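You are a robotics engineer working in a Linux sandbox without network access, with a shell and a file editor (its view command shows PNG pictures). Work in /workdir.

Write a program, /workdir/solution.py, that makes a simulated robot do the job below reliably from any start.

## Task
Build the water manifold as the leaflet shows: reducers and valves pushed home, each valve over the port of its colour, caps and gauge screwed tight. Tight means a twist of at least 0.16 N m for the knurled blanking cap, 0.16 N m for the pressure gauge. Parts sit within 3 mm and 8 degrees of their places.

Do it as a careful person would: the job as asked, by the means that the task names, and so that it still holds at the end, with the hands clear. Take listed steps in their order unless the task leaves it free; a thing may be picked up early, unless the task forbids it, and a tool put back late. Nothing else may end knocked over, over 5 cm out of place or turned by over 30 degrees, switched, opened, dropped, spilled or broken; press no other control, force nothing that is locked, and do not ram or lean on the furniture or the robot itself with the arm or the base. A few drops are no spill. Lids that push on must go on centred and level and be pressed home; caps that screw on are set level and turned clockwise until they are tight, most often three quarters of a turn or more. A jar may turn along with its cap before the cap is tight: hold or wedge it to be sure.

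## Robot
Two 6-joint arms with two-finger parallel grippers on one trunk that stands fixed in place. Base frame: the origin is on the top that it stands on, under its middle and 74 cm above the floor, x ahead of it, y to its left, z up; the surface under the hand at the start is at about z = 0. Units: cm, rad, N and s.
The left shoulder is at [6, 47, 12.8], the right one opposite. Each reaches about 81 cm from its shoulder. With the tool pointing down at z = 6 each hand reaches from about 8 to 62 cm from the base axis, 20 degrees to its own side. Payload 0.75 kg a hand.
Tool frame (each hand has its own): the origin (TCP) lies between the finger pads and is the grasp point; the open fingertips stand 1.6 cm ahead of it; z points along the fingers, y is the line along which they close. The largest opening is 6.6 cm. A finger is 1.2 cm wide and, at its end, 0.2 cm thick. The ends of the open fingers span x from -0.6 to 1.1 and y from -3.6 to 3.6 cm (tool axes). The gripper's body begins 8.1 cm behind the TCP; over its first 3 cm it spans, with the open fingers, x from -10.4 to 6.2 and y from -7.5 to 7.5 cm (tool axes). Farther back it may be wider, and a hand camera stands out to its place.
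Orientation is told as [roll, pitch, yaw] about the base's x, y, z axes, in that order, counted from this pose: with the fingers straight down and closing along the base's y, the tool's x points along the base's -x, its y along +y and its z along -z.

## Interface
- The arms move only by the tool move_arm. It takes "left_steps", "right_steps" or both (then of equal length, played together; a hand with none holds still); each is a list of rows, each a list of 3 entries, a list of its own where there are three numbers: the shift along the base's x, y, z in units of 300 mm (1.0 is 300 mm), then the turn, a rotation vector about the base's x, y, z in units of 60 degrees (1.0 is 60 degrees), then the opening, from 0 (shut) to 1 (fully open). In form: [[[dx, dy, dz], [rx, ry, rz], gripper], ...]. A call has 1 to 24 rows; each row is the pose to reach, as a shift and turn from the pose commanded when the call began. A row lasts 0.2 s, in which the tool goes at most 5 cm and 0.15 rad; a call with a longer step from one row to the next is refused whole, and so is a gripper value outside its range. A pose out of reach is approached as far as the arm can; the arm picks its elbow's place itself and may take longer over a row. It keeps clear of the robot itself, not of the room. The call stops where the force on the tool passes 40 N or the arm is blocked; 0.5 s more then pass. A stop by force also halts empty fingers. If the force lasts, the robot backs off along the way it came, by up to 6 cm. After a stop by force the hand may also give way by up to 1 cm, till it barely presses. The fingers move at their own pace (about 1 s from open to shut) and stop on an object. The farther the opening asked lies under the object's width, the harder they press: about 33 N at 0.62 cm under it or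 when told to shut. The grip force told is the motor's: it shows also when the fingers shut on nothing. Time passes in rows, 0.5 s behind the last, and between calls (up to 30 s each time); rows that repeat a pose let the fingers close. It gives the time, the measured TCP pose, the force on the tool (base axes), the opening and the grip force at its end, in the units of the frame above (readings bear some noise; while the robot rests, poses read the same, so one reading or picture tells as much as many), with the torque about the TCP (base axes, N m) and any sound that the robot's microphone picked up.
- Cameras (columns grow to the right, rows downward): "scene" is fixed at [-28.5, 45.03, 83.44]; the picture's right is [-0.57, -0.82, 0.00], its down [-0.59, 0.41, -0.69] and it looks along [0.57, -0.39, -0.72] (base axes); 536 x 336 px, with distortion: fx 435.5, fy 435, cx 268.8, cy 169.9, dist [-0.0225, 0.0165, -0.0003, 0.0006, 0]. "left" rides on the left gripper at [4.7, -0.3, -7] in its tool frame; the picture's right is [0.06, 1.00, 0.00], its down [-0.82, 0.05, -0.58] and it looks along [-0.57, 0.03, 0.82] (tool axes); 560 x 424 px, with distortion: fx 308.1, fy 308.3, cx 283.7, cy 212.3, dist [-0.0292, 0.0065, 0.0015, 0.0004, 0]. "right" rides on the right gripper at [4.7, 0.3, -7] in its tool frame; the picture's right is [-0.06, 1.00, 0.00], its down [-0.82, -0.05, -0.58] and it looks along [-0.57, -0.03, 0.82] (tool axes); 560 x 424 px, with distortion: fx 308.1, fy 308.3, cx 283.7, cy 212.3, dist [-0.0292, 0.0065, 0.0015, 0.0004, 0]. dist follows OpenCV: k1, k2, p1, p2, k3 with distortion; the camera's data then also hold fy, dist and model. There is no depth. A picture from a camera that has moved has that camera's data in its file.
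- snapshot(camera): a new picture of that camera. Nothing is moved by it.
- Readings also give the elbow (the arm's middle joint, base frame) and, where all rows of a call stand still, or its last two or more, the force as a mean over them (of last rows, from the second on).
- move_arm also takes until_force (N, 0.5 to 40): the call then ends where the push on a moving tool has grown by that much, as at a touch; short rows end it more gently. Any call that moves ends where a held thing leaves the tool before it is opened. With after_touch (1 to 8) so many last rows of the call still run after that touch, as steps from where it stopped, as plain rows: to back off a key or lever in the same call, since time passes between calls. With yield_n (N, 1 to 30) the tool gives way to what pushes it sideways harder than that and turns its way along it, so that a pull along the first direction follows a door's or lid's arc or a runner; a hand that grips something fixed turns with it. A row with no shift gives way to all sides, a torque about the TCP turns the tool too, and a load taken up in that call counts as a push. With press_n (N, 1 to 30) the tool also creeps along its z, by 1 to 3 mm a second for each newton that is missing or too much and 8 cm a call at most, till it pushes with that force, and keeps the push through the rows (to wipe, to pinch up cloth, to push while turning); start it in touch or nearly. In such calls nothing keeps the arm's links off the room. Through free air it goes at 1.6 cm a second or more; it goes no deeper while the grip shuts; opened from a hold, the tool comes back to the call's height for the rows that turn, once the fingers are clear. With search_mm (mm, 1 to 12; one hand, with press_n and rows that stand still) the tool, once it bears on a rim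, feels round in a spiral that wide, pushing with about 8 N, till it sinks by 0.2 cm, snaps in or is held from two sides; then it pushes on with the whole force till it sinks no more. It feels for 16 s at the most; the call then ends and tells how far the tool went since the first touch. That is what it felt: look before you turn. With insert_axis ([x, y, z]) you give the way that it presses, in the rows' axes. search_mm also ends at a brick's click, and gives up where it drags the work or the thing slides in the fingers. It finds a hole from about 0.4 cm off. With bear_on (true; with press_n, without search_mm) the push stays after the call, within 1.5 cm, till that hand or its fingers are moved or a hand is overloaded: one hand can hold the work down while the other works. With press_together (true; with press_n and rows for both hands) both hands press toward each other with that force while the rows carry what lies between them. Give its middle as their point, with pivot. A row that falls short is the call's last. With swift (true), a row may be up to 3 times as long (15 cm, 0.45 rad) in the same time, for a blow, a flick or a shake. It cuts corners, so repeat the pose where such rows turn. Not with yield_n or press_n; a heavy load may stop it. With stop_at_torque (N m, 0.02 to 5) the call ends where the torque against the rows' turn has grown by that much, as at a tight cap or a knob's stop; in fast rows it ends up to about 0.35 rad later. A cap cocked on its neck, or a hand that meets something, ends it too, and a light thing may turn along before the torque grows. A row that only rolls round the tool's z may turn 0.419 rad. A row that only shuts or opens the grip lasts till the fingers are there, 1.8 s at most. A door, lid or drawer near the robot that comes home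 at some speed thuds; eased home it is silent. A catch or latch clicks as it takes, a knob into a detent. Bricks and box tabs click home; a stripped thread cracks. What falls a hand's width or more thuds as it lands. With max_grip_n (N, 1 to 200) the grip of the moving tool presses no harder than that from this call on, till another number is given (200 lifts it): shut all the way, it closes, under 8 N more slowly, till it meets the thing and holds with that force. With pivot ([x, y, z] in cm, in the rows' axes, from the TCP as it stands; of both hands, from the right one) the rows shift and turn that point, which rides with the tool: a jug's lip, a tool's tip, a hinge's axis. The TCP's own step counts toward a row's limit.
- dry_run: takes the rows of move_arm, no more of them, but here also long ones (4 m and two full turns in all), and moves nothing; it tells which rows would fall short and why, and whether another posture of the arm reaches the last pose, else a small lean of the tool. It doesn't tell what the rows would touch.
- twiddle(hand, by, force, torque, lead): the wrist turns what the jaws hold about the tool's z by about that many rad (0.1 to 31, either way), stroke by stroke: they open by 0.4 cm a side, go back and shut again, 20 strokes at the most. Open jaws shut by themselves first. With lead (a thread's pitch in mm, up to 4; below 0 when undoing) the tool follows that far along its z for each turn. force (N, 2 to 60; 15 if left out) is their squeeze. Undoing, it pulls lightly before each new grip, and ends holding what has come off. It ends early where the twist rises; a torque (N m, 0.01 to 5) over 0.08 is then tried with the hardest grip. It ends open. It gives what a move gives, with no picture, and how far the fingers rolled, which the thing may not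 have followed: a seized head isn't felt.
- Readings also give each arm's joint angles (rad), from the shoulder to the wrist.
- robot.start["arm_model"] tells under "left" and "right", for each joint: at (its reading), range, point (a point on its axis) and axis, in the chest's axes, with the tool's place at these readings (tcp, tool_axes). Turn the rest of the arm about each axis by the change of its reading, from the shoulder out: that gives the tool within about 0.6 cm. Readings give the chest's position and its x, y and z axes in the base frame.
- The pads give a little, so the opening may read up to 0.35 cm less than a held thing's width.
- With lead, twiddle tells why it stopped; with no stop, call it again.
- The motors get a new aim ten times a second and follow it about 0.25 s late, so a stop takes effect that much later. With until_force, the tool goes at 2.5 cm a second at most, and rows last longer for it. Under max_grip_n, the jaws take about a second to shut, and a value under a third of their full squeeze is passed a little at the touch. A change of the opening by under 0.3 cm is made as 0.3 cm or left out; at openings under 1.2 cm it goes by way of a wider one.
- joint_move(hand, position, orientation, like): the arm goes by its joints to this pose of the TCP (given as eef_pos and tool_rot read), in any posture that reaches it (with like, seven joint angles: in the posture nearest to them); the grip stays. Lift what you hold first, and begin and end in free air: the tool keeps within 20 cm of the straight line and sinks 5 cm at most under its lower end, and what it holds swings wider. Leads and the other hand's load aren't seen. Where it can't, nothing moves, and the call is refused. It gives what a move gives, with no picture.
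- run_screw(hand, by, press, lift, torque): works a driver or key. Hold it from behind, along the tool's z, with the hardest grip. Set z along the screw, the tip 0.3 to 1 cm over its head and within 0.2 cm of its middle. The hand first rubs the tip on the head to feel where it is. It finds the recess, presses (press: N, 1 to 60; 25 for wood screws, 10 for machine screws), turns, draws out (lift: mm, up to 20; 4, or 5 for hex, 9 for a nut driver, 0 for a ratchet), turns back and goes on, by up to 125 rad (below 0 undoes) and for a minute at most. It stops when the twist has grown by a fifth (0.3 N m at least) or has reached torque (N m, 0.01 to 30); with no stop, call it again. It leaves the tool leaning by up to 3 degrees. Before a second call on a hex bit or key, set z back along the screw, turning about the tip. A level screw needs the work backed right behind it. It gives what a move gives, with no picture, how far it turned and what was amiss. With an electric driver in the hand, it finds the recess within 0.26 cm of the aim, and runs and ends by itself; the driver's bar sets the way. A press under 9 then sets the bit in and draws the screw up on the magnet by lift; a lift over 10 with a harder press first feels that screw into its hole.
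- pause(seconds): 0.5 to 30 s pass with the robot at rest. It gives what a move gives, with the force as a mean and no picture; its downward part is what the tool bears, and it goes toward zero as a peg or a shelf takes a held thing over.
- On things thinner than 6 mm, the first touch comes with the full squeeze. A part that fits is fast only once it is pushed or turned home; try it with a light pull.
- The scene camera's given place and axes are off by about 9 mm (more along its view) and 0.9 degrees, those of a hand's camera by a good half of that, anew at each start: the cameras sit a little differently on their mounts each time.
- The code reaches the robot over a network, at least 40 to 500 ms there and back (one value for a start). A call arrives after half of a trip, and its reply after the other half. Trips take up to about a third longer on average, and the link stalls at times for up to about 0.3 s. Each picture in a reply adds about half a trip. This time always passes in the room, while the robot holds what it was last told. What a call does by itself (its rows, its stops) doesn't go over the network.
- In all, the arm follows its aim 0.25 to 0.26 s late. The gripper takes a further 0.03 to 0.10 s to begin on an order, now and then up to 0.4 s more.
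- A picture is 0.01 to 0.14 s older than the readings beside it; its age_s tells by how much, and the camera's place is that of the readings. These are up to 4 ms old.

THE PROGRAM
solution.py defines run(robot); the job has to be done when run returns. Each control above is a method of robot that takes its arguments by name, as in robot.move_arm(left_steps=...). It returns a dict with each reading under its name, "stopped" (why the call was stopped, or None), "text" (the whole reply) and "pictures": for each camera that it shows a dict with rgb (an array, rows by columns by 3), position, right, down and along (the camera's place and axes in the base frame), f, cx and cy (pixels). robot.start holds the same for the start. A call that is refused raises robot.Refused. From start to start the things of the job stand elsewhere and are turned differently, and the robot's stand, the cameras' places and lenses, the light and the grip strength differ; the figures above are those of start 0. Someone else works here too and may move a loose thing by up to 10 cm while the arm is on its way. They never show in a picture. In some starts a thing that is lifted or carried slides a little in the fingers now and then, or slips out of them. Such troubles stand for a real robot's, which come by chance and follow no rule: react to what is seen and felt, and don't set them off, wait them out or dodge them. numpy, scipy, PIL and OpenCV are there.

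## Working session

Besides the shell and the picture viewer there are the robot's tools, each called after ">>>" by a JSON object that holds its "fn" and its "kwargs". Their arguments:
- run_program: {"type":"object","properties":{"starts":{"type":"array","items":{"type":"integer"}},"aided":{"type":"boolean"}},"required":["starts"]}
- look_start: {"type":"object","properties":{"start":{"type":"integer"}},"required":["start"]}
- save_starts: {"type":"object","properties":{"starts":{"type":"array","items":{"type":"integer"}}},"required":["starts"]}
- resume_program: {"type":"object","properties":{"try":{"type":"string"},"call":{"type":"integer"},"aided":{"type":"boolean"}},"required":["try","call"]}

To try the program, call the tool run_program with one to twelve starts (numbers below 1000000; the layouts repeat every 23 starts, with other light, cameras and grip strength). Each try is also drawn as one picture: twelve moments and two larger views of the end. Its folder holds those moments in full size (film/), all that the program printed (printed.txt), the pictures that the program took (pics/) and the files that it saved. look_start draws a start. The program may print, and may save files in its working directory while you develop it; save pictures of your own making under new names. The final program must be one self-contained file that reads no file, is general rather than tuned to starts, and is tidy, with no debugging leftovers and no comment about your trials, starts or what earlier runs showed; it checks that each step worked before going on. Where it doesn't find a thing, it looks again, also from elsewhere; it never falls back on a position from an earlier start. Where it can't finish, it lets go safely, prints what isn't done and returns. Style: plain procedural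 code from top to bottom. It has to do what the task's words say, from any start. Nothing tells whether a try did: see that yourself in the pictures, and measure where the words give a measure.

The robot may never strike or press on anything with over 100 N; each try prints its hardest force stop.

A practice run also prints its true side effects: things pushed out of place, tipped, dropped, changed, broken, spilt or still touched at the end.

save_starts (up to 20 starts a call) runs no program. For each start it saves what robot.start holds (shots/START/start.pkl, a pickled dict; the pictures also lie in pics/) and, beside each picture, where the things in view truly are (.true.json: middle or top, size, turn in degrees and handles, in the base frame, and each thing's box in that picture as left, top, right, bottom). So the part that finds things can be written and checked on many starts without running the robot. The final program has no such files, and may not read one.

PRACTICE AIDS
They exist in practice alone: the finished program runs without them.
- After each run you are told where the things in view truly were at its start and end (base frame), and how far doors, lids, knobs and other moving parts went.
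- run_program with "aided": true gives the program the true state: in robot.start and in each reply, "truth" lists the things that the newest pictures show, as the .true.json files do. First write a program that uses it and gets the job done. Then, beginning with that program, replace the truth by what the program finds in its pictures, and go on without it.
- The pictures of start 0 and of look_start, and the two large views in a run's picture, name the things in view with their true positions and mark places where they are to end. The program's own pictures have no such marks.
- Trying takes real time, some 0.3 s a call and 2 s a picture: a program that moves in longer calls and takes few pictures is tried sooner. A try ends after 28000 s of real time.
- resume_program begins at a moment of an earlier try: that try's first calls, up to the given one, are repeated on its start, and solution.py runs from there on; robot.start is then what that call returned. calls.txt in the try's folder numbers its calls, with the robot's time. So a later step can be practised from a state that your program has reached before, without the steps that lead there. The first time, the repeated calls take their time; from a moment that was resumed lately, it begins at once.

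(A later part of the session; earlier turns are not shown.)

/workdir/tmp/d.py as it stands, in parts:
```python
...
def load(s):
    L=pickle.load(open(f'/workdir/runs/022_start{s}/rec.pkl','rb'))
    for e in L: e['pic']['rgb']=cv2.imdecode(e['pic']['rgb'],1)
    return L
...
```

>>> {"fn": "run_program", "kwargs": {"starts": [100,101,102,103,104,105,106,107,108,109,110,111], "aided": false}}

```text
start 100: the program ran to its end; ended at 2357 s after 1145 calls; force stops 0; side effects: none; picture: runs/044_start100/film.png
truly, at the start (base frame, cm): copper reducer middle [6.6, 11.4, 1.1], turned -144.0 degrees; blue valve middle [40.4, 1.2, 1.2], turned -68.0 degrees; knurled blanking cap middle [35.6, 41.6, 0.8], turned -159.0 degrees; copper reducer middle [42.4, 39.4, 1.1], turned -51.0 degrees; green valve middle [11.3, -6.8, 1.2], turned -119.0 degrees; knurled blanking cap middle [30.1, 35.5, 0.8], turned -22.0 degrees; copper reducer middle [39.1, 48.2, 1.1], turned -8.0 degrees; yellow valve middle [38.4, -11.3, 1.2], turned 101.0 degrees; knurled blanking cap middle [20.6, -15.7, 0.8], turned -116.0 degrees; copper reducer middle [39.2, 19.7, 1.1], turned -27.0 degrees; red valve middle [17.9, 4.3, 1.2], turned 42.0 degrees; knurled blanking cap middle [21.9, -35.6, 0.8], turned 90.0 degrees; pressure gauge middle [46.9, -7.3, 1.6], turned -55.0 degrees; sink trap carton middle [68.0, -36.0, 5.0], turned -97.0 degrees
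truly, at the end (base frame, cm): copper reducer middle [28.0, 23.0, 8.7], turned -57.0 degrees; blue valve middle [27.3, 23.0, 13.2], turned -90.0 degrees; knurled blanking cap middle [28.0, 16.0, 15.6], turned -172.0 degrees; copper reducer middle [28.0, 16.0, 8.7], turned -57.0 degrees; green valve middle [27.3, 16.0, 13.2], turned -91.0 degrees; knurled blanking cap middle [28.0, 23.0, 15.6], turned -33.0 degrees; copper reducer middle [28.0, 9.0, 8.7], turned -134.0 degrees; yellow valve middle [27.3, 9.0, 13.2], turned -91.0 degrees; knurled blanking cap middle [28.0, 9.0, 15.6], turned -72.0 degrees; copper reducer middle [28.0, 2.0, 8.7], turned -90.0 degrees; red valve middle [27.3, 2.0, 13.2], turned -92.0 degrees; knurled blanking cap middle [27.9, 2.0, 15.6], turned -71.0 degrees; pressure gauge middle [28.0, -5.0, 6.6], turned 144.0 degrees
the manifold is built

start 101: the program ran to its end; ended at 2204 s after 1044 calls; force stops 0; side effects: none; picture: runs/044_start101/film.png
truly, at the start (base frame, cm): copper reducer middle [15.8, 10.4, 1.1], turned -179.0 degrees; blue valve middle [45.5, -23.8, 1.2], turned -70.0 degrees; knurled blanking cap middle [26.3, 42.2, 0.8], turned 95.0 degrees; copper reducer middle [7.3, 22.3, 1.1], turned -92.0 degrees; green valve middle [46.3, -7.5, 1.2], turned 8.0 degrees; knurled blanking cap middle [39.9, 6.3, 0.8], turned -129.0 degrees; copper reducer middle [40.3, 21.2, 1.1], turned -56.0 degrees; yellow valve middle [48.9, -15.4, 1.2], turned 102.0 degrees; knurled blanking cap middle [25.9, -27.1, 0.8], turned 103.0 degrees; copper reducer middle [46.5, 31.6, 1.1], turned 134.0 degrees; red valve middle [36.9, -8.8, 1.2], turned -61.0 degrees; knurled blanking cap middle [10.6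, -24.3, 0.8], turned -47.0 degrees; pressure gauge middle [5.2, -12.5, 1.6], turned -46.0 degrees; sink trap carton middle [68.0, -46.0, 5.0], turned -97.0 degrees; leaflet middle [64.8, -11.6, 13.3], turned -91.0 degrees
truly, at the end (base frame, cm): copper reducer middle [28.0, 13.0, 8.7], turned -75.0 degrees; blue valve middle [27.3, 13.0, 13.2], turned -90.0 degrees; knurled blanking cap middle [28.0, 13.0, 15.6], turned 180.0 degrees; copper reducer middle [28.0, -8.0, 8.7], turned -80.0 degrees; green valve middle [27.3, 6.0, 13.2], turned -90.0 degrees; knurled blanking cap middle [28.0, 6.0, 15.6], turned 87.0 degrees; copper reducer middle [28.0, -1.0, 8.7], turned -79.0 degrees; yellow valve middle [27.3, -0.9, 13.2], turned -93.0 degrees; knurled blanking cap middle [28.0, -1.0, 15.6], turned -48.0 degrees; copper reducer middle [28.0, 6.0, 8.7], turned -124.0 degrees; red valve middle [27.3, -8.0, 13.2], turned -94.0 degrees; knurled blanking cap middle [28.0, -8.0, 15.6], turned 14.0 degrees; pressure gauge middle [28.0, -15.0, 6.6], turned 111.0 degrees
the manifold is built

start 102: the program ran to its end; ended at 2727 s after 1178 calls; force stops 0; side effects: none; picture: runs/044_start102/film.png
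truly, at the start (base frame, cm): copper reducer middle [30.7, 48.0, 1.1], turned 130.0 degrees; blue valve middle [45.0, -3.0, 1.2], turned 157.0 degrees; knurled blanking cap middle [43.5, 27.9, 0.8], turned -72.0 degrees; copper reducer middle [25.1, 30.3, 1.1], turned 84.0 degrees; green valve middle [17.3, -17.6, 1.3], turned -1.0 degrees; knurled blanking cap middle [35.7, 20.2, 0.8], turned -68.0 degrees; copper reducer middle [10.4, 32.7, 1.1], turned -135.0 degrees; yellow valve middle [27.7, -24.0, 1.2], turned 64.0 degrees; knurled blanking cap middle [35.9, -13.3, 0.8], turned 168.0 degrees; copper reducer middle [32.6, 31.5, 1.1], turned -25.0 degrees; red valve middle [2.3, -17.0, 1.2], turned 138.0 degrees; knurled blanking cap middle [36.3, -24.0, 0.8], turned -150.0 degrees; pressure gauge middle [30.6, -3.4, 1.6], turned -160.0 degrees; sink trap carton middle [63.0, -41.0, 5.0], turned -97.0 degrees
truly, at the end (base frame, cm): copper reducer middle [23.0, 4.0, 8.7], turned -81.0 degrees; blue valve middle [22.3, 18.0, 13.2], turned -90.0 degrees; knurled blanking cap middle [23.0, 11.0, 15.6], turned 114.0 degrees; copper reducer middle [23.0, 18.0, 8.7], turned -128.0 degrees; green valve middle [22.3, 11.0, 13.2], turned -90.0 degrees; knurled blanking cap middle [23.0, 17.9, 15.6], turned 6.0 degrees; copper reducer middle [23.0, 11.0, 8.7], turned -82.0 degrees; yellow valve middle [22.3, 4.0, 13.2], turned -88.0 degrees; knurled blanking cap middle [23.0, -3.0, 15.6], turned 22.0 degrees; copper reducer middle [23.0, -3.0, 8.7], turned -89.0 degrees; red valve middle [22.3, -3.0, 13.2], turned -90.0 degrees; knurled blanking cap middle [23.0, 4.0, 15.6], turned -28.0 degrees; pressure gauge middle [23.0, -10.0, 6.6], turned 5.0 degrees
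mishap: the right arm was stopped: stopped in row 7 (right hand): the held thing left the tool; the commanded pose is now the measured one
the manifold is built

start 103: the program ran to its end; ended at 2272 s after 1180 calls; force stops 0; side effects: none; picture: runs/044_start103/film.png
truly, at the start (base frame, cm): copper reducer middle [35.4, -4.2, 1.1], turned 135.0 degrees; blue valve middle [31.3, -24.2, 1.2], turned -140.0 degrees; knurled blanking cap middle [21.6, 22.7, 0.8], turned 161.0 degrees; copper reducer middle [3.0, 13.1, 1.1], turned 127.0 degrees; green valve middle [7.7, -10.7, 1.2], turned 165.0 degrees; knurled blanking cap middle [10.7, 6.3, 0.8], turned 122.0 degrees; copper reducer middle [35.1, 20.1, 1.1], turned 74.0 degrees; yellow valve middle [38.5, -44.4, 1.2], turned 42.0 degrees; knurled blanking cap middle [28.7, -36.3, 0.8], turned -26.0 degrees; copper reducer middle [29.0, 23.4, 1.1], turned 111.0 degrees; red valve middle [3.6, -22.3, 1.2], turned -57.0 degrees; knurled blanking cap middle [20.8, -31.5, 0.8], turned -70.0 degrees; pressure gauge middle [11.0, -1.8, 1.6], turned 64.0 degrees; leaflet middle [55.8, -14.4, 13.3], turned -84.0 degrees
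truly, at the end (base frame, cm): copper reducer middle [23.0, 8.0, 8.7], turned -105.0 degrees; blue valve middle [22.3, 8.0, 13.2], turned -93.0 degrees; knurled blanking cap middle [23.0, -13.0, 15.6], turned 0.0 degrees; copper reducer middle [23.0, 1.0, 8.7], turned -80.0 degrees; green valve middle [22.3, 1.0, 13.2], turned -93.0 degrees; knurled blanking cap middle [23.0, 8.0, 15.6], turned -78.0 degrees; copper reducer middle [23.0, -13.0, 8.7], turned -79.0 degrees; yellow valve middle [22.3, -6.0, 13.2], turned -88.0 degrees; knurled blanking cap middle [23.0, 1.0, 15.6], turned -161.0 degrees; copper reducer middle [23.0, -6.0, 8.7], turned -88.0 degrees; red valve middle [22.3, -13.0, 13.2], turned -92.0 degrees; knurled blanking cap middle [23.0, -6.0, 15.6], turned -163.0 degrees; pressure gauge middle [23.0, -20.0, 6.6], turned -123.0 degrees; leaflet middle [55.8, -14.4, 13.3], turned -84.0 degrees
the manifold is built

start 104: the program ran to its end; ended at 2643 s after 1421 calls; force stops 0; side effects: none; picture: runs/044_start104/film.png
truly, at the start (base frame, cm): copper reducer middle [43.1, 31.1, 1.1], turned 95.0 degrees; blue valve middle [39.4, -0.9, 1.2], turned -71.0 degrees; knurled blanking cap middle [44.2, 16.6, 0.8], turned 9.0 degrees; copper reducer middle [50.7, 23.8, 1.1], turned -90.0 degrees; green valve middle [49.3, -25.5, 1.2], turned 32.0 degrees; knurled blanking cap middle [6.2, 30.3, 0.8], turned -127.0 degrees; copper reducer middle [28.7, 31.2, 1.1], turned -97.0 degrees; yellow valve middle [30.0, -24.4, 1.2], turned -55.0 degrees; knurled blanking cap middle [49.7, -36.9, 0.8], turned 166.0 degrees; copper reducer middle [15.6, 24.1, 1.1], turned 138.0 degrees; red valve middle [38.2, -10.0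, 1.2], turned 165.0 degrees; knurled blanking cap middle [21.4, -22.1, 0.8], turned 65.0 degrees; pressure gauge middle [39.1, -23.8, 1.6], turned -107.0 degrees; sink trap carton middle [68.0, -41.0, 5.0], turned -97.0 degrees
truly, at the end (base frame, cm): copper reducer middle [28.0, -3.0, 8.7], turned -89.0 degrees; blue valve middle [27.3, 18.0, 13.2], turned -87.0 degrees; knurled blanking cap middle [28.0, 11.0, 15.6], turned -143.0 degrees; copper reducer middle [28.0, 4.0, 8.7], turned -102.0 degrees; green valve middle [27.3, 11.0, 13.2], turned -93.0 degrees; knurled blanking cap middle [28.0, 18.0, 15.6], turned 22.0 degrees; copper reducer middle [28.0, 11.0, 8.7], turned -103.0 degrees; yellow valve middle [27.3, 4.0, 13.2], turned -92.0 degrees; knurled blanking cap middle [28.0, -3.0, 15.6], turned 47.0 degrees; copper reducer middle [28.0, 18.0, 8.7], turned -103.0 degrees; red valve middle [27.3, -3.0, 13.2], turned -90.0 degrees; knurled blanking cap middle [28.0, 4.0, 15.6], turned -126.0 degrees; pressure gauge middle [28.0, -10.0, 6.6], turned 124.0 degrees
the manifold is built

start 105: the program ran to its end; ended at 2434 s after 1142 calls; force stops 0; side effects: none; picture: runs/044_start105/film.png
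truly, at the start (base frame, cm): copper reducer middle [34.6, 52.5, 1.1], turned -177.0 degrees; blue valve middle [44.1, -11.0, 1.2], turned -164.0 degrees; knurled blanking cap middle [46.3, 42.3, 0.8], turned 123.0 degrees; copper reducer middle [5.9, 31.0, 1.1], turned 103.0 degrees; green valve middle [14.1, -6.6, 1.2], turned 24.0 degrees; knurled blanking cap middle [45.8, 35.4, 0.8], turned 31.0 degrees; copper reducer middle [8.0, 14.2, 1.1], turned 140.0 degrees; yellow valve middle [40.7, 1.4, 1.2], turned 161.0 degrees; knurled blanking cap middle [37.6, 19.4, 0.8], turned -153.0 degrees; copper reducer middle [43.8, 52.8, 1.1], turned -92.0 degrees; red valve middle [50.4, -21.4, 1.2], turned 116.0 degrees; knurled blanking cap middle [35.4, -19.5, 0.8], turned 75.0 degrees; pressure gauge middle [5.2, -16.6, 1.6], turned 75.0 degrees; sink trap carton middle [68.0, -36.0, 5.0], turned -97.0 degrees
truly, at the end (base frame, cm): copper reducer middle [28.0, 9.0, 8.7], turned -103.0 degrees; blue valve middle [27.3, 23.0, 13.2], turned -89.0 degrees; knurled blanking cap middle [28.0, 9.0, 15.6], turned -62.0 degrees; copper reducer middle [28.0, 2.0, 8.7], turned -87.0 degrees; green valve middle [27.3, 16.0, 13.2], turned -91.0 degrees; knurled blanking cap middle [28.0, 16.0, 15.6], turned -149.0 degrees; copper reducer middle [28.0, 23.0, 8.7], turned -103.0 degrees; yellow valve middle [27.3, 9.0, 13.2], turned -90.0 degrees; knurled blanking cap middle [28.0, 23.0, 15.6], turned -71.0 degrees; copper reducer middle [28.0, 16.0, 8.7], turned -54.0 degrees; red valve middle [27.3, 2.0, 13.2], turned -88.0 degrees; knurled blanking cap middle [28.0, 2.0, 15.6], turned -100.0 degrees; pressure gauge middle [28.0, -5.0, 6.6], turned -116.0 degrees
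the manifold is built

start 106: the program ran to its end; ended at 2246 s after 1210 calls; force stops 0; side effects: none; picture: runs/044_start106/film.png
truly, at the start (base frame, cm): copper reducer middle [38.9, 9.2, 1.1], turned 28.0 degrees; blue valve middle [20.4, 8.0, 1.2], turned -36.0 degrees; knurled blanking cap middle [5.2, 20.8, 0.8], turned 9.0 degrees; copper reducer middle [48.9, 30.6, 1.1], turned -73.0 degrees; green valve middle [14.9, 0.1, 1.2], turned -79.0 degrees; knurled blanking cap middle [12.6, 19.5, 0.8], turned 110.0 degrees; copper reducer middle [35.7, 34.0, 1.1], turned -64.0 degrees; yellow valve middle [36.2, -26.0, 1.2], turned 89.0 degrees; knurled blanking cap middle [36.2, 0.7, 0.8], turned 170.0 degrees; copper reducer middle [22.2, 36.0, 1.1], turned -25.0 degrees; red valve middle [19.8, -13.0, 1.2], turned 141.0 degrees; knurled blanking cap middle [13.0, -15.9, 0.8], turned -58.0 degrees; pressure gauge middle [40.0, -14.7, 1.6], turned 162.0 degrees; sink trap carton middle [68.0, -36.0, 5.0], turned -97.0 degrees
truly, at the end (base frame, cm): copper reducer middle [28.0, 23.0, 8.7], turned -124.0 degrees; blue valve middle [27.3, 23.0, 13.2], turned -91.0 degrees; knurled blanking cap middle [28.0, 16.0, 15.6], turned -99.0 degrees; copper reducer middle [28.0, 16.0, 8.7], turned -82.0 degrees; green valve middle [27.3, 16.0, 13.2], turned -91.0 degrees; knurled blanking cap middle [27.9, 2.0, 15.6], turned -35.0 degrees; copper reducer middle [28.0, 9.0, 8.7], turned -80.0 degrees; yellow valve middle [27.3, 9.0, 13.2], turned -90.0 degrees; knurled blanking cap middle [28.0, 23.0, 15.6], turned -91.0 degrees; copper reducer middle [28.0, 2.0, 8.7], turned -61.0 degrees; red valve middle [27.3, 2.0,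 13.2], turned -90.0 degrees; knurled blanking cap middle [28.0, 9.1, 15.6], turned 91.0 degrees; pressure gauge middle [28.0, -5.0, 6.6], turned -1.0 degrees
the manifold is built

start 107: the program ran to its end; ended at 3574 s after 1828 calls; force stops 0; side effects: none; picture: runs/044_start107/film.png
truly, at the start (base frame, cm): copper reducer middle [9.0, 24.9, 1.1], turned 15.0 degrees; blue valve middle [14.9, -17.6, 1.2], turned -73.0 degrees; knurled blanking cap middle [29.5, 26.3, 0.8], turned 121.0 degrees; copper reducer middle [12.9, 33.8, 1.1], turned 14.0 degrees; green valve middle [5.8, -24.3, 1.2], turned -32.0 degrees; knurled blanking cap middle [22.2, 37.0, 0.8], turned 34.0 degrees; copper reducer middle [27.6, 3.1, 1.1], turned 126.0 degrees; yellow valve middle [36.4, 7.7, 1.2], turned 42.0 degrees; knurled blanking cap middle [38.2, -1.2, 0.8], turned -12.0 degrees; copper reducer middle [6.4, 12.8, 1.1], turned -132.0 degrees; red valve middle [26.0, -15.6, 1.2], turned -179.0 degrees; knurled blanking cap middle [28.8, -4.7, 0.8], turned -141.0 degrees; pressure gauge middle [36.1, 25.8, 1.6], turned 97.0 degrees; sink trap carton middle [58.0, -36.0, 5.0], turned -97.0 degrees
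truly, at the end (base frame, cm): copper reducer middle [18.0, 2.0, 8.7], turned -82.0 degrees; blue valve middle [17.3, 23.0, 13.2], turned -89.0 degrees; knurled blanking cap middle [18.0, 23.0, 15.6], turned 138.0 degrees; copper reducer middle [18.0, 23.0, 8.7], turned -102.0 degrees; green valve middle [17.3, 16.0, 13.3], turned -90.0 degrees; knurled blanking cap middle [17.9, 9.0, 15.6], turned -125.0 degrees; copper reducer middle [18.0, 16.0, 8.8], turned 25.0 degrees; yellow valve middle [17.3, 9.0, 13.2], turned -91.0 degrees; knurled blanking cap middle [18.0, 2.0, 15.6], turned -165.0 degrees; copper reducer middle [18.0, 9.0, 8.7], turned -104.0 degrees; red valve middle [17.3, 2.0, 13.2], turned -91.0 degrees; knurled blanking cap middle [18.0, 16.0, 15.7], turned 74.0 degrees; pressure gauge middle [18.0, -5.0, 6.6], turned -55.0 degrees; sink trap carton middle [58.0, -36.0, 5.0], turned -97.0 degrees
mishap: the right arm was stopped: stopped in row 5 (right hand): the held thing left the tool; the commanded pose is now the measured one
mishap: the cap doesn't get tight
mishap: the cap doesn't get tight
the manifold is built

start 108: the program ran to its end; ended at 2055 s after 1161 calls; force stops 0; side effects: none; picture: runs/044_start108/film.png
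truly, at the start (base frame, cm): copper reducer middle [21.7, 26.9, 1.1], turned 60.0 degrees; blue valve middle [37.3, -7.6, 1.2], turned 41.0 degrees; knurled blanking cap middle [34.7, 30.1, 0.8], turned 2.0 degrees; copper reducer middle [33.8, 44.2, 1.1], turned -7.0 degrees; green valve middle [43.1, -22.0, 1.2], turned 158.0 degrees; knurled blanking cap middle [36.5, 18.6, 0.8], turned -83.0 degrees; copper reducer middle [14.3, 6.4, 1.1], turned -110.0 degrees; yellow valve middle [22.8, -25.5, 1.2], turned 24.0 degrees; knurled blanking cap middle [17.3, -32.8, 0.8], turned -104.0 degrees; copper reducer middle [28.6, 38.0, 1.1], turned -160.0 degrees; red valve middle [-2.0, -11.8, 1.2], turned -20.0 degrees; knurled blanking cap middle [12.4, -9.7, 0.8], turned 85.0 degrees; pressure gauge middle [36.0, 0.2, 1.6], turned -100.0 degrees; sink trap carton middle [63.0, -41.0, 5.0], turned -97.0 degrees
truly, at the end (base frame, cm): copper reducer middle [23.0, -3.0, 8.7], turned -59.0 degrees; blue valve middle [22.3, 18.0, 13.2], turned -89.0 degrees; knurled blanking cap middle [22.9, 10.9, 15.6], turned -167.0 degrees; copper reducer middle [23.0, 4.0, 8.7], turned -99.0 degrees; green valve middle [22.3, 11.0, 13.2], turned -90.0 degrees; knurled blanking cap middle [23.0, 18.0, 15.6], turned -13.0 degrees; copper reducer middle [23.0, 18.0, 8.7], turned -87.0 degrees; yellow valve middle [22.3, 4.0, 13.2], turned -91.0 degrees; knurled blanking cap middle [23.0, -3.0, 15.6], turned 93.0 degrees; copper reducer middle [23.0, 11.0, 8.7], turned -80.0 degrees; red valve middle [22.3, -3.0, 13.2], turned -92.0 degrees; knurled blanking cap middle [23.0, 4.0, 15.6], turned -127.0 degrees; pressure gauge middle [23.0, -10.0, 6.6], turned 104.0 degrees
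mishap: the right arm was stopped: stopped in row 7 (right hand): the held thing left the tool; the commanded pose is now the measured one
the manifold is built

start 109: the program ran to its end; ended at 2317 s after 1271 calls; force stops 0; side effects: none; picture: runs/044_start109/film.png
truly, at the start (base frame, cm): copper reducer middle [27.8, 35.1, 1.1], turned 9.0 degrees; blue valve middle [9.2, -14.5, 1.2], turned -95.0 degrees; knurled blanking cap middle [16.5, 35.1, 0.8], turned -140.0 degrees; copper reducer middle [41.5, 41.1, 1.1], turned 146.0 degrees; green valve middle [33.2, -16.4, 1.2], turned 92.0 degrees; knurled blanking cap middle [42.7, 18.2, 0.8], turned -126.0 degrees; copper reducer middle [22.3, 42.3, 1.1], turned -160.0 degrees; yellow valve middle [15.8, 0.4, 1.3], turned 12.0 degrees; knurled blanking cap middle [33.2, 1.9, 0.8], turned 165.0 degrees; copper reducer middle [40.3, 12.8, 1.1], turned 175.0 degrees; red valve middle [9.2, -32.0, 1.2], turned 176.0 degrees; knurled blanking cap middle [40.5, -9.9, 0.8], turned -141.0 degrees; pressure gauge middle [30.0, -5.5, 1.6], turned 89.0 degrees; sink trap carton middle [63.0, -41.0, 5.0], turned -97.0 degrees
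truly, at the end (base frame, cm): copper reducer middle [23.0, -3.0, 8.7], turned -98.0 degrees; blue valve middle [22.3, 18.0, 13.2], turned -90.0 degrees; knurled blanking cap middle [23.0, 4.0, 15.6], turned 54.0 degrees; copper reducer middle [23.0, 11.0, 8.7], turned -79.0 degrees; green valve middle [22.3, 10.9, 13.2], turned -89.0 degrees; knurled blanking cap middle [22.9, 10.9, 15.6], turned 74.0 degrees; copper reducer middle [23.0, 18.0, 8.7], turned -82.0 degrees; yellow valve middle [22.3, 4.0, 13.2], turned -93.0 degrees; knurled blanking cap middle [23.0, 18.0, 15.6], turned -110.0 degrees; copper reducer middle [23.0, 4.0, 8.7], turned -78.0 degrees; red valve middle [22.4, -3.0, 13.2], turned -93.0 degrees; knurled blanking cap middle [23.1, -3.1, 15.6], turned 68.0 degrees; pressure gauge middle [23.0, -10.0, 6.6], turned -35.0 degrees
mishap: the left arm was stopped: stopped in row 5 (left hand): the held thing left the tool; the commanded pose is now the measured one
the manifold is built

start 110: the program ran to its end; ended at 2078 s after 1034 calls; force stops 0; side effects: none; picture: runs/044_start110/film.png
truly, at the start (base frame, cm): copper reducer middle [39.1, 18.4, 1.1], turned -10.0 degrees; blue valve middle [11.2, -17.6, 1.2], turned -171.0 degrees; knurled blanking cap middle [38.9, 30.2, 0.8], turned -73.0 degrees; copper reducer middle [40.6, 10.9, 1.1], turned -61.0 degrees; green valve middle [11.0, -8.0, 1.2], turned 178.0 degrees; knurled blanking cap middle [18.7, 6.9, 0.8], turned -138.0 degrees; copper reducer middle [12.6, 23.6, 1.1], turned 151.0 degrees; yellow valve middle [44.9, -17.8, 1.2], turned 58.0 degrees; knurled blanking cap middle [32.1, -21.4, 0.8], turned 133.0 degrees; copper reducer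 middle [38.0, 23.5, 1.1], turned 124.0 degrees; red valve middle [21.1, -28.6, 1.2], turned -65.0 degrees; knurled blanking cap middle [20.1, -4.1, 0.8], turned -39.0 degrees; pressure gauge middle [41.9, -33.6, 1.6], turned 50.0 degrees; leaflet middle [59.2, 14.4, 13.3], turned -100.0 degrees
truly, at the end (base frame, cm): copper reducer middle [28.0, 2.0, 8.7], turned -98.0 degrees; blue valve middle [27.4, 23.0, 13.2], turned -89.0 degrees; knurled blanking cap middle [28.1, 23.0, 15.6], turned 1.0 degrees; copper reducer middle [28.0, 16.0, 8.7], turned -79.0 degrees; green valve middle [27.4, 16.0, 13.2], turned -90.0 degrees; knurled blanking cap middle [28.0, 8.9, 15.6], turned 158.0 degrees; copper reducer middle [28.0, 23.0, 8.7], turned -82.0 degrees; yellow valve middle [27.3, 8.9, 13.2], turned -88.0 degrees; knurled blanking cap middle [28.0, 1.9, 15.6], turned -86.0 degrees; copper reducer middle [28.0, 9.0, 8.7], turned -56.0 degrees; red valve middle [27.3, 2.0, 13.2], turned -89.0 degrees; knurled blanking cap middle [28.1, 16.0, 15.6], turned -122.0 degrees; pressure gauge middle [28.0, -5.0, 6.6], turned -72.0 degrees
the manifold is built

start 111: the program ran to its end; ended at 2294 s after 1085 calls; force stops 0; side effects: none; picture: runs/044_start111/film.png
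truly, at the start (base frame, cm): copper reducer middle [43.9, 7.1, 1.1], turned 160.0 degrees; blue valve middle [38.1, -46.9, 1.2], turned 45.0 degrees; knurled blanking cap middle [16.3, 14.3, 0.8], turned -107.0 degrees; copper reducer middle [20.1, 3.6, 1.1], turned -92.0 degrees; green valve middle [15.4, -26.8, 1.2], turned 146.0 degrees; knurled blanking cap middle [45.8, 17.4, 0.8], turned 14.0 degrees; copper reducer middle [18.2, -7.0, 1.1], turned 89.0 degrees; yellow valve middle [43.8, -8.9, 1.2], turned -35.0 degrees; knurled blanking cap middle [42.2, -38.8, 0.8], turned 24.0 degrees; copper reducer middle [11.6, 0.6, 1.1], turned -154.0 degrees; red valve middle [43.9, -18.3, 1.2], turned 94.0 degrees; knurled blanking cap middle [12.8, -10.0, 0.8], turned -157.0 degrees; pressure gauge middle [34.2, -14.3, 1.6], turned 115.0 degrees; leaflet middle [63.3, -1.1, 13.3], turned -89.0 degrees
truly, at the end (base frame, cm): copper reducer middle [28.0, -8.0, 8.7], turned -83.0 degrees; blue valve middle [27.4, 13.0, 13.2], turned -91.0 degrees; knurled blanking cap middle [28.1, 13.0, 15.6], turned 58.0 degrees; copper reducer middle [28.0, -1.0, 8.7], turned -84.0 degrees; green valve middle [27.3, 6.0, 13.2], turned -91.0 degrees; knurled blanking cap middle [28.0, 6.0, 15.6], turned -144.0 degrees; copper reducer middle [28.0, 6.0, 8.7], turned -101.0 degrees; yellow valve middle [27.3, -0.9, 13.2], turned -92.0 degrees; knurled blanking cap middle [28.0, -0.9, 15.6], turned -97.0 degrees; copper reducer middle [28.0, 13.0, 8.7], turned -81.0 degrees; red valve middle [27.3, -8.0, 13.2], turned -92.0 degrees; knurled blanking cap middle [28.0, -8.0, 15.6], turned 48.0 degrees; pressure gauge middle [28.0, -15.0, 6.6], turned 157.0 degrees
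the manifold is built
```

```bash
cd /workdir; ls runs/044_start107; ls runs/044_start107/pics | head -5; ls runs/044_start107/pics | wc -l; head -3 runs/044_start107/calls.txt; python - <<'E'
import json,glob,numpy as np,re
calls=[l.split() for l in open('/workdir/runs/044_start107/calls.txt') if l[0].isdigit() or l.strip()[0].isdigit()]
snaps=[c for c in calls if 'snapshot' in c]
print(len(snaps))
fs=sorted(glob.glob('/workdir/runs/044_start107/pics/*.json'))
print(len(fs)); print(open(fs[10]).read()[:600])
E
```

```text
calls.txt
film
film.png
pics
printed.txt
solution.py
000_left.json
000_left.png
000_right.json
000_right.png
000_scene.json
370
1 1.7 s move_arm
2 3.9 s move_arm
3 4.8 s move_arm
182
185
{"position": [27.72, -43.96, 34.13], "right": [-0.0806, 0.9965, -0.0209], "down": [0.9605, 0.0833, 0.2657], "along": [0.2666, 0.0012, -0.9638], "f": 308.1, "cx": 283.7, "cy": 212.3, "fy": 308.3, "dist": [-0.0292, 0.0065, 0.0015, 0.0004, 0], "model": "radial", "age_s": 0.051}
```

View /workdir/runs/044_start107/film.png

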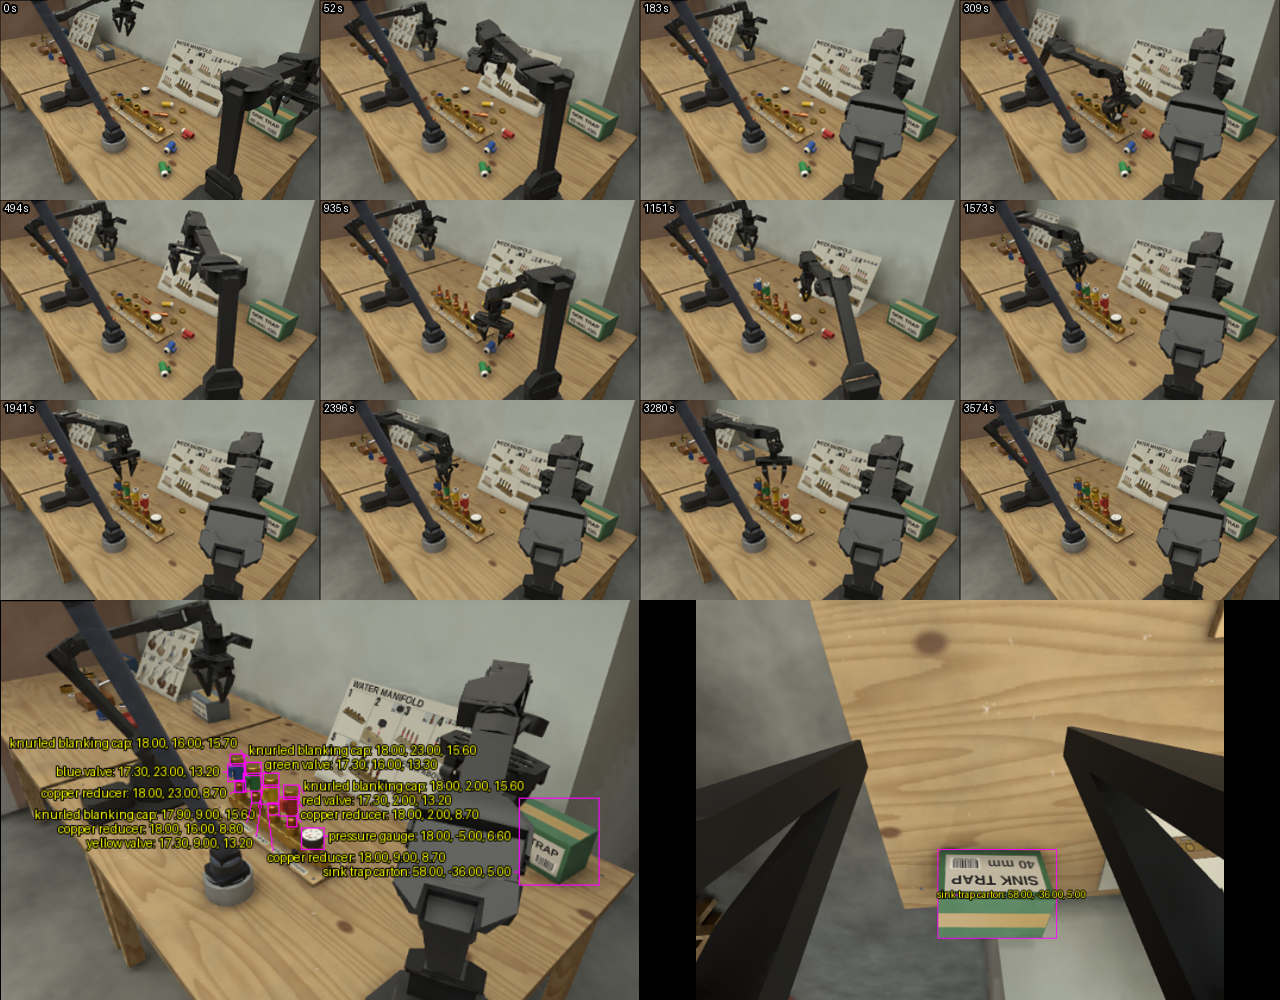

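```bash
cd /workdir && cat > tmp/tl.py <<'E'
import json,glob,sys,numpy as np
d='/workdir/runs/'+sys.argv[1]; a,b=float(sys.argv[2]),float(sys.argv[3])
calls=[l.split() for l in open(d+'/calls.txt') if l.strip()[:1].isdigit()]
snaps=[c for c in calls if 'snapshot' in c]
fs=sorted(glob.glob(d+'/pics/*.json'))[3:]
for c,f in zip(snaps,fs):
    j=json.load(open(f))
    if a<=float(c[1])<=b: print(c[0],c[1],f.split('/')[-1][:-5],np.round(j['position']).astype(int),end=' | ')
E
python tmp/tl.py 044_start107 520 3600
```

```text
245 524.0 1378_left [18 20 29] | 248 528.8 1380_left [26 20 38] | 255 544.1 1382_left [24  8 36] | 259 554.8 1384_left [21 26 37] | 262 559.7 1389_right [ 28 -44  34] | 267 567.7 1391_right [ 38 -31  32] | 269 572.5 1393_right [24 -9 33] | 272 578.3 1395_right [ 19 -21  28] | 274 581.2 1397_right [ 26 -20  38] | 282 597.1 1399_right [24 -8 36] | 296 621.1 1401_right [ 22 -26  37] | 300 629.8 1547_left [17 16 32] | 303 634.4 1567_left [17 16 32] | 314 648.3 1570_left [38  4 19] | 316 652.6 1573_left [23 41 20] | 319 658.3 1576_left [24 41 19] | 321 661.4 1579_left [24 41 12] | 329 676.9 1584_left [24 41 17] | 345 707.6 1586_left [11 12 31] | 358 729.8 1689_left [17  9 32] | 361 735.9 1780_left [17  9 32] | 364 740.7 1794_left [17  9 32] | 369 748.5 1799_right [34 -3 17] | 371 754.9 1802_right [34 -3 11] | 379 772.9 1809_right [34 -3 17] | 382 777.6 1811_right [12  0 30] | 387 785.0 1887_right [17  1 31] | 389 789.3 1899_right [17  1 31] | 392 794.3 225_left [11 -6 21] | 394 797.2 229_right [25  5 17] | 402 812.2 234_right [26  6 11] | 415 834.5 245_left [25 48 38] | 419 844.2 247_left [35 34 37] | 422 849.0 249_left [20 13 38] | 429 859.0 252_left [15 24 33] | 432 870.3 254_left [23 24 42] | 436 879.4 256_left [21 12 40] | 438 882.4 258_left [18 30 41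] | 447 902.1 263_right [ 25 -49  38] | 460 924.9 265_right [ 35 -35  37] | 463 929.4 268_right [ 21 -13  37] | 467 935.9 270_right [ 16 -24  32] | 474 946.8 272_right [ 23 -24  42] | 476 953.0 274_right [ 21 -12  40] | 479 959.2 276_right [ 19 -30  40] | 481 962.5 282_right [26  6 17] | 488 977.4 285_right [26  6 11] | 500 999.5 292_right [31 -1 19] | 504 1007.4 297_right [30 13 18] | 507 1012.5 300_right [30 16 12] | 516 1025.7 305_right [30 15 17] | 519 1034.0 307_right [33 -7 28] | 522 1040.0 310_left [22  8 37] | 524 1043.4 313_left [23  6 34] | 532 1059.0 321_left [11 25 27] | 543 1079.6 336_left [11 22 26] | 546 1087.5 340_right [31  7 17] | 551 1095.1 343_right [31  7 12] | 557 1104.4 355_right [31  7 18] | 560 1115.6 357_right [33 -6 29] | 568 1134.0 360_left [22  8 37] | 572 1140.3 362_left [23  6 34] | 580 1151.6 370_left [11 18 27] | 582 1155.9 387_left [11 15 26] | 585 1161.2 401_left [11 16 26] | 587 1164.4 404_left [ 4 10 20] | 595 1179.8 407_left [ 4 10 13] | 613 1208.3 412_left [ 4 10 18] | 617 1217.4 414_left [25  5 18] | 620 1222.2 423_right [26  6 17] | 626 1231.8 426_right [26  6 11] | 628 1236.4 431_right [26  6 17] | 631 1242.4 433_right [32 -3 30] | 633 1245.5 436_left [21  9 37] | 641 1261.0 438_left [23  7 34] | 658 1289.3 447_left [12 11 27] | 661 1298.0 460_left [11  8 26] | 664 1304.0 465_left [11 25 19] | 669 1311.8 468_left [11 26 12] | 671 1315.6 475_left [11 25 17] | 829 1583.8 478_left [32  4 33] | 841 1604.8 482_right [ 29 -13  35] | 844 1610.6 484_right [ 30 -11  33] | 847 1616.0 494_right [12 -1 26] | 857 1628.7 507_right [12  3 24] | 859 1634.8 510_right [ 11 -18  18] | 1070 2082.3 515_right [ 11 -19  12] | 1072 2085.2 522_right [ 11 -19  16] | 1074 2088.2 524_right [31 -3 31] | 1076 2091.6 527_left [21  9 36] | 1078 2094.6 529_left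 [23  7 33] | 1080 2098.6 536_left [11 25 31] | 1082 2100.9 549_left [11 23 29] | 1087 2111.7 553_right [  3 -28  18] | 1089 2114.7 556_right [  4 -28  11] | 1091 2117.7 565_right [  4 -28  17] | 1093 2121.1 568_right [31 -3 31] | 1095 2124.0 572_left [21 10 36] | 1097 2128.0 574_left [22  7 33] | 1099 2130.4 582_left [12 18 31] | 1305 2581.2 593_left [11 16 29] | 1307 2584.2 596_left [38 10 19] | 1309 2587.2 602_left [38 11 12] | 1311 2590.5 608_left [38 10 18] | 1313 2593.5 611_left [29  0 20] | 1315 2597.5 619_right [27  7 17] | 1317 2599.9 623_right [27  6 11] | 1322 2610.1 632_right [27  6 16] | 1324 2613.1 634_right [31 -2 31] | 1326 2616.1 637_left [21 10 36] | 1328 2619.5 639_left [23  7 33] | 1330 2622.4 647_left [11 11 30] | 1332 2626.4 665_left [11  8 29] | 1334 2628.8 670_right [ 26 -12  17] | 1478 2941.3 673_right [ 26 -12  11] | 1497 2977.3 679_right [ 26 -11  17] | 1500 2983.0 681_right [31 -3 31] | 1503 2990.0 684_left [20  9 36] | 1506 2994.1 686_left [22  7 33] | 1509 2998.7 694_left [11  5 31] | 1514 3006.1 712_left [11  2 29] | 1516 3012.0 715_left [25 24 20] | 1618 3204.2 718_left [25 23 13] | 1708 3337.8 723_left [25 24 18] | 1722 3367.4 725_left [11 25 31] | 1727 3379.8 887_left [17 23 31] | 1730 3384.6 899_left [17 23 31] | 1737 3394.2 902_left [31  0 19] | 1739 3397.8 905_left [30 -1 12] | 1814 3546.4 915_left [31 -1 18] | 1826 3569.1 917_left [11 18 32] | 
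```

```bash
cd /workdir && sed -i "s|fs=sorted(glob.glob(d+'/pics/\*.json'))\[3:\]|fs=sorted(glob.glob(d+'/pics/*.json'),key=lambda f:int(f.split('/')[-1].split('_')[0]))[3:]|; s|print(c\[0\],c\[1\],f.split('/')\[-1\]\[:-5\],np.round(j\['position'\]).astype(int),end=' . ')|print(c[0],int(float(c[1])),f.split('_')[-1][0],*np.round(j['position']).astype(int),end=' \| ')|" tmp/tl.py && python tmp/tl.py 044_start107 560 860; echo; echo; python tmp/tl.py 044_start107 1000 1200; echo; echo;  python tmp/tl.py 044_start107 1600 2090; echo; python tmp/tl.py 044_start107 2900 3600
```

```text
267 567 r 30 15 17 | 269 572 r 33 -7 28 | 272 578 l 22 8 37 | 274 581 l 23 6 34 | 282 597 l 11 25 27 | 296 621 l 11 22 26 | 300 629 r 31 7 17 | 303 634 r 31 7 12 | 314 648 r 31 7 18 | 316 652 r 33 -6 29 | 319 658 l 22 8 37 | 321 661 l 23 6 34 | 329 676 l 11 18 27 | 345 707 l 11 15 26 | 358 729 l 11 16 26 | 361 735 l 4 10 20 | 364 740 l 4 10 13 | 369 748 l 4 10 18 | 371 754 l 25 5 18 | 379 772 r 26 6 17 | 382 777 r 26 6 11 | 387 785 r 26 6 17 | 389 789 r 32 -3 30 | 392 794 l 21 9 37 | 394 797 l 23 7 34 | 402 812 l 12 11 27 | 415 834 l 11 8 26 | 419 844 l 11 25 19 | 422 849 l 11 26 12 | 429 859 l 11 25 17 | 

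504 1007 r 3 -28 18 | 507 1012 r 4 -28 11 | 516 1025 r 4 -28 17 | 519 1034 r 31 -3 31 | 522 1040 l 21 10 36 | 524 1043 l 22 7 33 | 532 1059 l 12 18 31 | 543 1079 l 11 16 29 | 546 1087 l 38 10 19 | 551 1095 l 38 11 12 | 557 1104 l 38 10 18 | 560 1115 l 29 0 20 | 568 1134 r 27 7 17 | 572 1140 r 27 6 11 | 580 1151 r 27 6 16 | 582 1155 r 31 -2 31 | 585 1161 l 21 10 36 | 587 1164 l 23 7 33 | 595 1179 l 11 11 30 | 

841 1604 l 17 23 31 | 844 1610 l 31 0 19 | 847 1616 l 30 -1 12 | 857 1628 l 31 -1 18 | 859 1634 l 11 18 32 | 1070 2082 l 32 50 36 | 1072 2085 l 42 36 35 | 1074 2088 l 28 15 36 | 
1478 2941 l 17 16 32 | 1497 2977 l 17 16 32 | 1500 2983 l 38 4 19 | 1503 2990 l 23 41 20 | 1506 2994 l 24 41 19 | 1509 2998 l 24 41 12 | 1514 3006 l 24 41 17 | 1516 3012 l 11 12 31 | 1618 3204 l 17 9 32 | 1708 3337 l 17 9 32 | 1722 3367 l 17 9 32 | 1727 3379 r 34 -3 17 | 1730 3384 r 34 -3 11 | 1737 3394 r 34 -3 17 | 1739 3397 r 12 0 30 | 1814 3546 r 17 1 31 | 1826 3569 r 17 1 31 | 
```

```bash
cd /workdir && awk '$1>=282 && $1<=359 {printf "%s:%.1f%s ", $1, $2-p, ($4=="snapshot"?"S":"")} {p=$2}' runs/044_start107/calls.txt; echo; echo; cat runs/04[0-3]_*/out.txt | grep PUSH | awk '{print $4,($5=="reducer"?"reducer":"valve"),$8,($0~/snap/?"snap":"-")}' | sort | uniq -c; grep -h "PUSH tips" runs/04[0-3]_*/out.txt | sed -E 's/ +/ /g' | cut -c1-190
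```

```text
282:0.2S 283:3.1 284:1.3 285:1.0 286:1.1 287:1.1 288:1.4 289:3.9 290:4.2 291:1.1 292:1.3 293:1.8 294:1.3 295:1.3 296:0.1S 297:3.6 298:0.8 299:4.1 300:0.2S 301:2.4 302:2.1 303:0.1S 304:2.6 305:1.1 306:1.0 307:1.1 308:1.0 309:1.1 310:1.1 311:1.2 312:1.7 313:1.9 314:0.1S 315:4.2 316:0.1S 317:2.5 318:3.1 319:0.1S 320:2.9 321:0.2S 322:2.7 323:1.3 324:1.0 325:1.1 326:2.5 327:4.1 328:2.7 329:0.1S 330:2.6 331:1.2 332:1.3 333:1.1 334:1.0 335:1.1 336:4.0 337:4.0 338:3.9 339:3.9 340:1.0 341:1.1 342:1.9 343:1.2 344:1.3 345:0.1S 346:1.9 347:1.3 348:1.9 349:1.0 350:3.1 351:3.1 352:3.0 353:1.1 354:1.0 355:2.3 356:1.3 357:1.0 358:0.2S 359:3.2 

      3 tips reducer False -
     19 tips reducer True -
      6 tips reducer True snap
    203 work reducer True -
    117 work reducer True snap
    100 work valve True -
    122 work valve True snap
 251 617.0 PUSH tips reducer yellow left True tcp [28.96 8.62 10.57] z [ 0. -0.] q5 1.03 F [-2 4 21] tw -0.04 w 1.69 | (8.7, 0, -101.0)
 263 638.5 PUSH tips reducer yellow left True tcp [28.93 8.66 10.55] z [ 0. -0.01] q5 1.03 F [ 0 -1 28] tw -0.01 w 1.67 | (8.7, 0, -101.0)
 276 661.4 PUSH tips reducer yellow left True tcp [28.9 8.62 10.61] z [-0. -0.01] q5 1.03 F [ 1 -1 35] tw 0.05 w 1.71 | (8.7, 0, -101.0)
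 331 773.3 PUSH tips reducer yellow left True tcp [28.68 8.56 10.74] z [ 0. -0.] q5 1.03 F [-1 3 29] tw 0.00 w 1.37 | (8.7, 0, -101.0)
 344 795.9 PUSH tips reducer yellow left True tcp [28.93 8.65 10.52] z [-0. -0.01] q5 1.03 F [ 4 -7 33] tw 0.07 w 1.69 | (8.7, 0, -101.0)
 359 821.7 PUSH tips reducer yellow left False tcp [28.97 8.6 10.57] z [ 0. -0.01] q5 1.03 F [-1 2 0] tw 0.00 w 1.69 | (8.7, 0, -101.0)
 411 930.6 PUSH tips reducer yellow left True tcp [29.04 8.64 10.61] z [ 0. -0.01] q5 1.03 F [ 4 -6 27] tw -0.01 w 1.71 | (8.7, 0, -101.0)
 427 956.9 PUSH tips reducer yellow left True tcp [28.73 8.62 10.61] z [-0. -0.] q5 1.03 F [ 5 -9 39] tw 0.06 w 1.66 | (8.7, 0, -101.0)
 439 977.9 PUSH tips reducer yellow left False tcp [28.73 8.62 10.66] z [-0. 0.] q5 1.03 F [-1 2 -2] tw -0.00 w 1.37 | (8.7, 0, -101.0)
 492 1085.6 PUSH tips reducer yellow left True tcp [28.79 8.62 10.57] z [-0. -0.] q5 1.04 F [ 1 -2 28] tw 0.04 w 1.67 | (8.7, 0, -101.0)
 505 1107.8 PUSH tips reducer yellow left True tcp [28.93 8.65 10.51] z [-0. -0.] q5 1.03 F [-1 2 29] tw 0.04 w 1.69 | (8.7, 0, -101.0)
 519 1131.7 PUSH tips reducer yellow left True tcp [28.83 8.63 10.51] z [ 0. -0.01] q5 1.03 F [-3 5 34] tw 0.02 w 1.75 | (8.7, 0, -101.0)
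 573 1242.2 PUSH tips reducer yellow left True tcp [28.92 8.59 10.61] z [ 0.01 -0.01] q5 1.04 F [ 2 -2 29] tw 0.02 w 1.71 | (8.7, 0, -101.0)
 585 1263.5 PUSH tips reducer yellow left True tcp [28.82 8.63 10.52] z [-0. -0.] q5 1.03 F [ 3 -6 32] tw 0.00 w 1.73 | (8.7, 0, -101.0)
 598 1285.9 PUSH tips reducer yellow left True tcp [29.03 8.65 10.48] z [0. 0.] q5 1.03 F [ 0 1 32] tw 0.07 w 1.75 | (8.7, 0, -101.0)
 651 1396.8 PUSH tips reducer yellow left True tcp [28.85 8.59 10.6 ] z [ 0. -0.] q5 1.03 F [ 2 -4 30] tw 0.08 w 1.67 | (8.7, 0, -101.0)
 665 1420.5 PUSH tips reducer yellow left True tcp [28.81 8.6 10.51] z [0. 0.] q5 1.03 F [ 4 -6 37] tw 0.07 w 1.75 | (8.7, 0, -101.0)
 677 1441.9 PUSH tips reducer yellow left True tcp [28.95 8.61 10.61] z [ 0.01 -0.01] q5 1.04 F [-4 5 34] tw 0.04 w 1.67 | (8.7, 0, -101.0)
 229 480.4 PUSH tips reducer yellow left True tcp [28.13 8.94 10.62] z [0. 0.] q5 1.05 F [-1 2 27] tw 0.05 w 1.69 | (8.8, 0, -79.0)
 243 499.8 PUSH tips reducer yellow left True tcp [28.31 8.95 10.53] z [0. 0.] q5 1.05 F [-1 6 30] tw 0.09 w 1.69 snap | (8.7, 0, -79.0)
 272 530.5 PUSH tips reducer blue left True tcp [28.45 13.15 10.61] z [-0.01 0. ] q5 0.98 F [-1 3 16] tw -0.03 w 1.70 snap | (8.7, 0, -102.0)
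 461 1000.7 PUSH tips reducer red right True tcp [ 23.26 -13.17 10.65] z [0. 0.] q5 1.09 F [-2 -3 13] tw 0.01 w 1.48 snap | (8.7, 0, -101.0)
 300 639.3 PUSH tips reducer green left True tcp [27.63 16.14 10.69] z [ 0. -0.] q5 0.96 F [ 1 -2 18] tw -0.02 w 1.48 | (8.8, 0, -101.0)
 302 642.7 PUSH tips reducer green left True tcp [27.56 16.15 10.61] z [0.01 0. ] q5 0.96 F [ 0 1 19] tw 0.02 w 1.37 snap | (8.7, 0, -101.0)
 511 1011.6 PUSH tips reducer red right True tcp [28.15 2.08 10.61] z [0. 0.01] q5 1.15 F [-2 -5 13] tw -0.00 w 1.72 snap | (8.7, 0, -100.0)
 494 887.7 PUSH tips reducer blue left True tcp [27.8 13.18 10.6 ] z [ 0.01 -0. ] q5 1.00 F [ 3 -2 19] tw -0.02 w 1.69 | (8.8, 0, -79.0)
 496 889.6 PUSH tips reducer blue left False tcp [27.82 13.2 10.77] z [0. 0.] q5 1.00 F [-2 3 0] tw -0.01 w 1.55 | (8.8, 1, -79.0)
 156 402.5 PUSH tips reducer yellow right True tcp [27.99 -1.11 10.56] z [0.01 0.01] q5 1.12 F [ 0 -1 14] tw 0.01 w 1.71 snap | (8.7, 0, -79.0)
```

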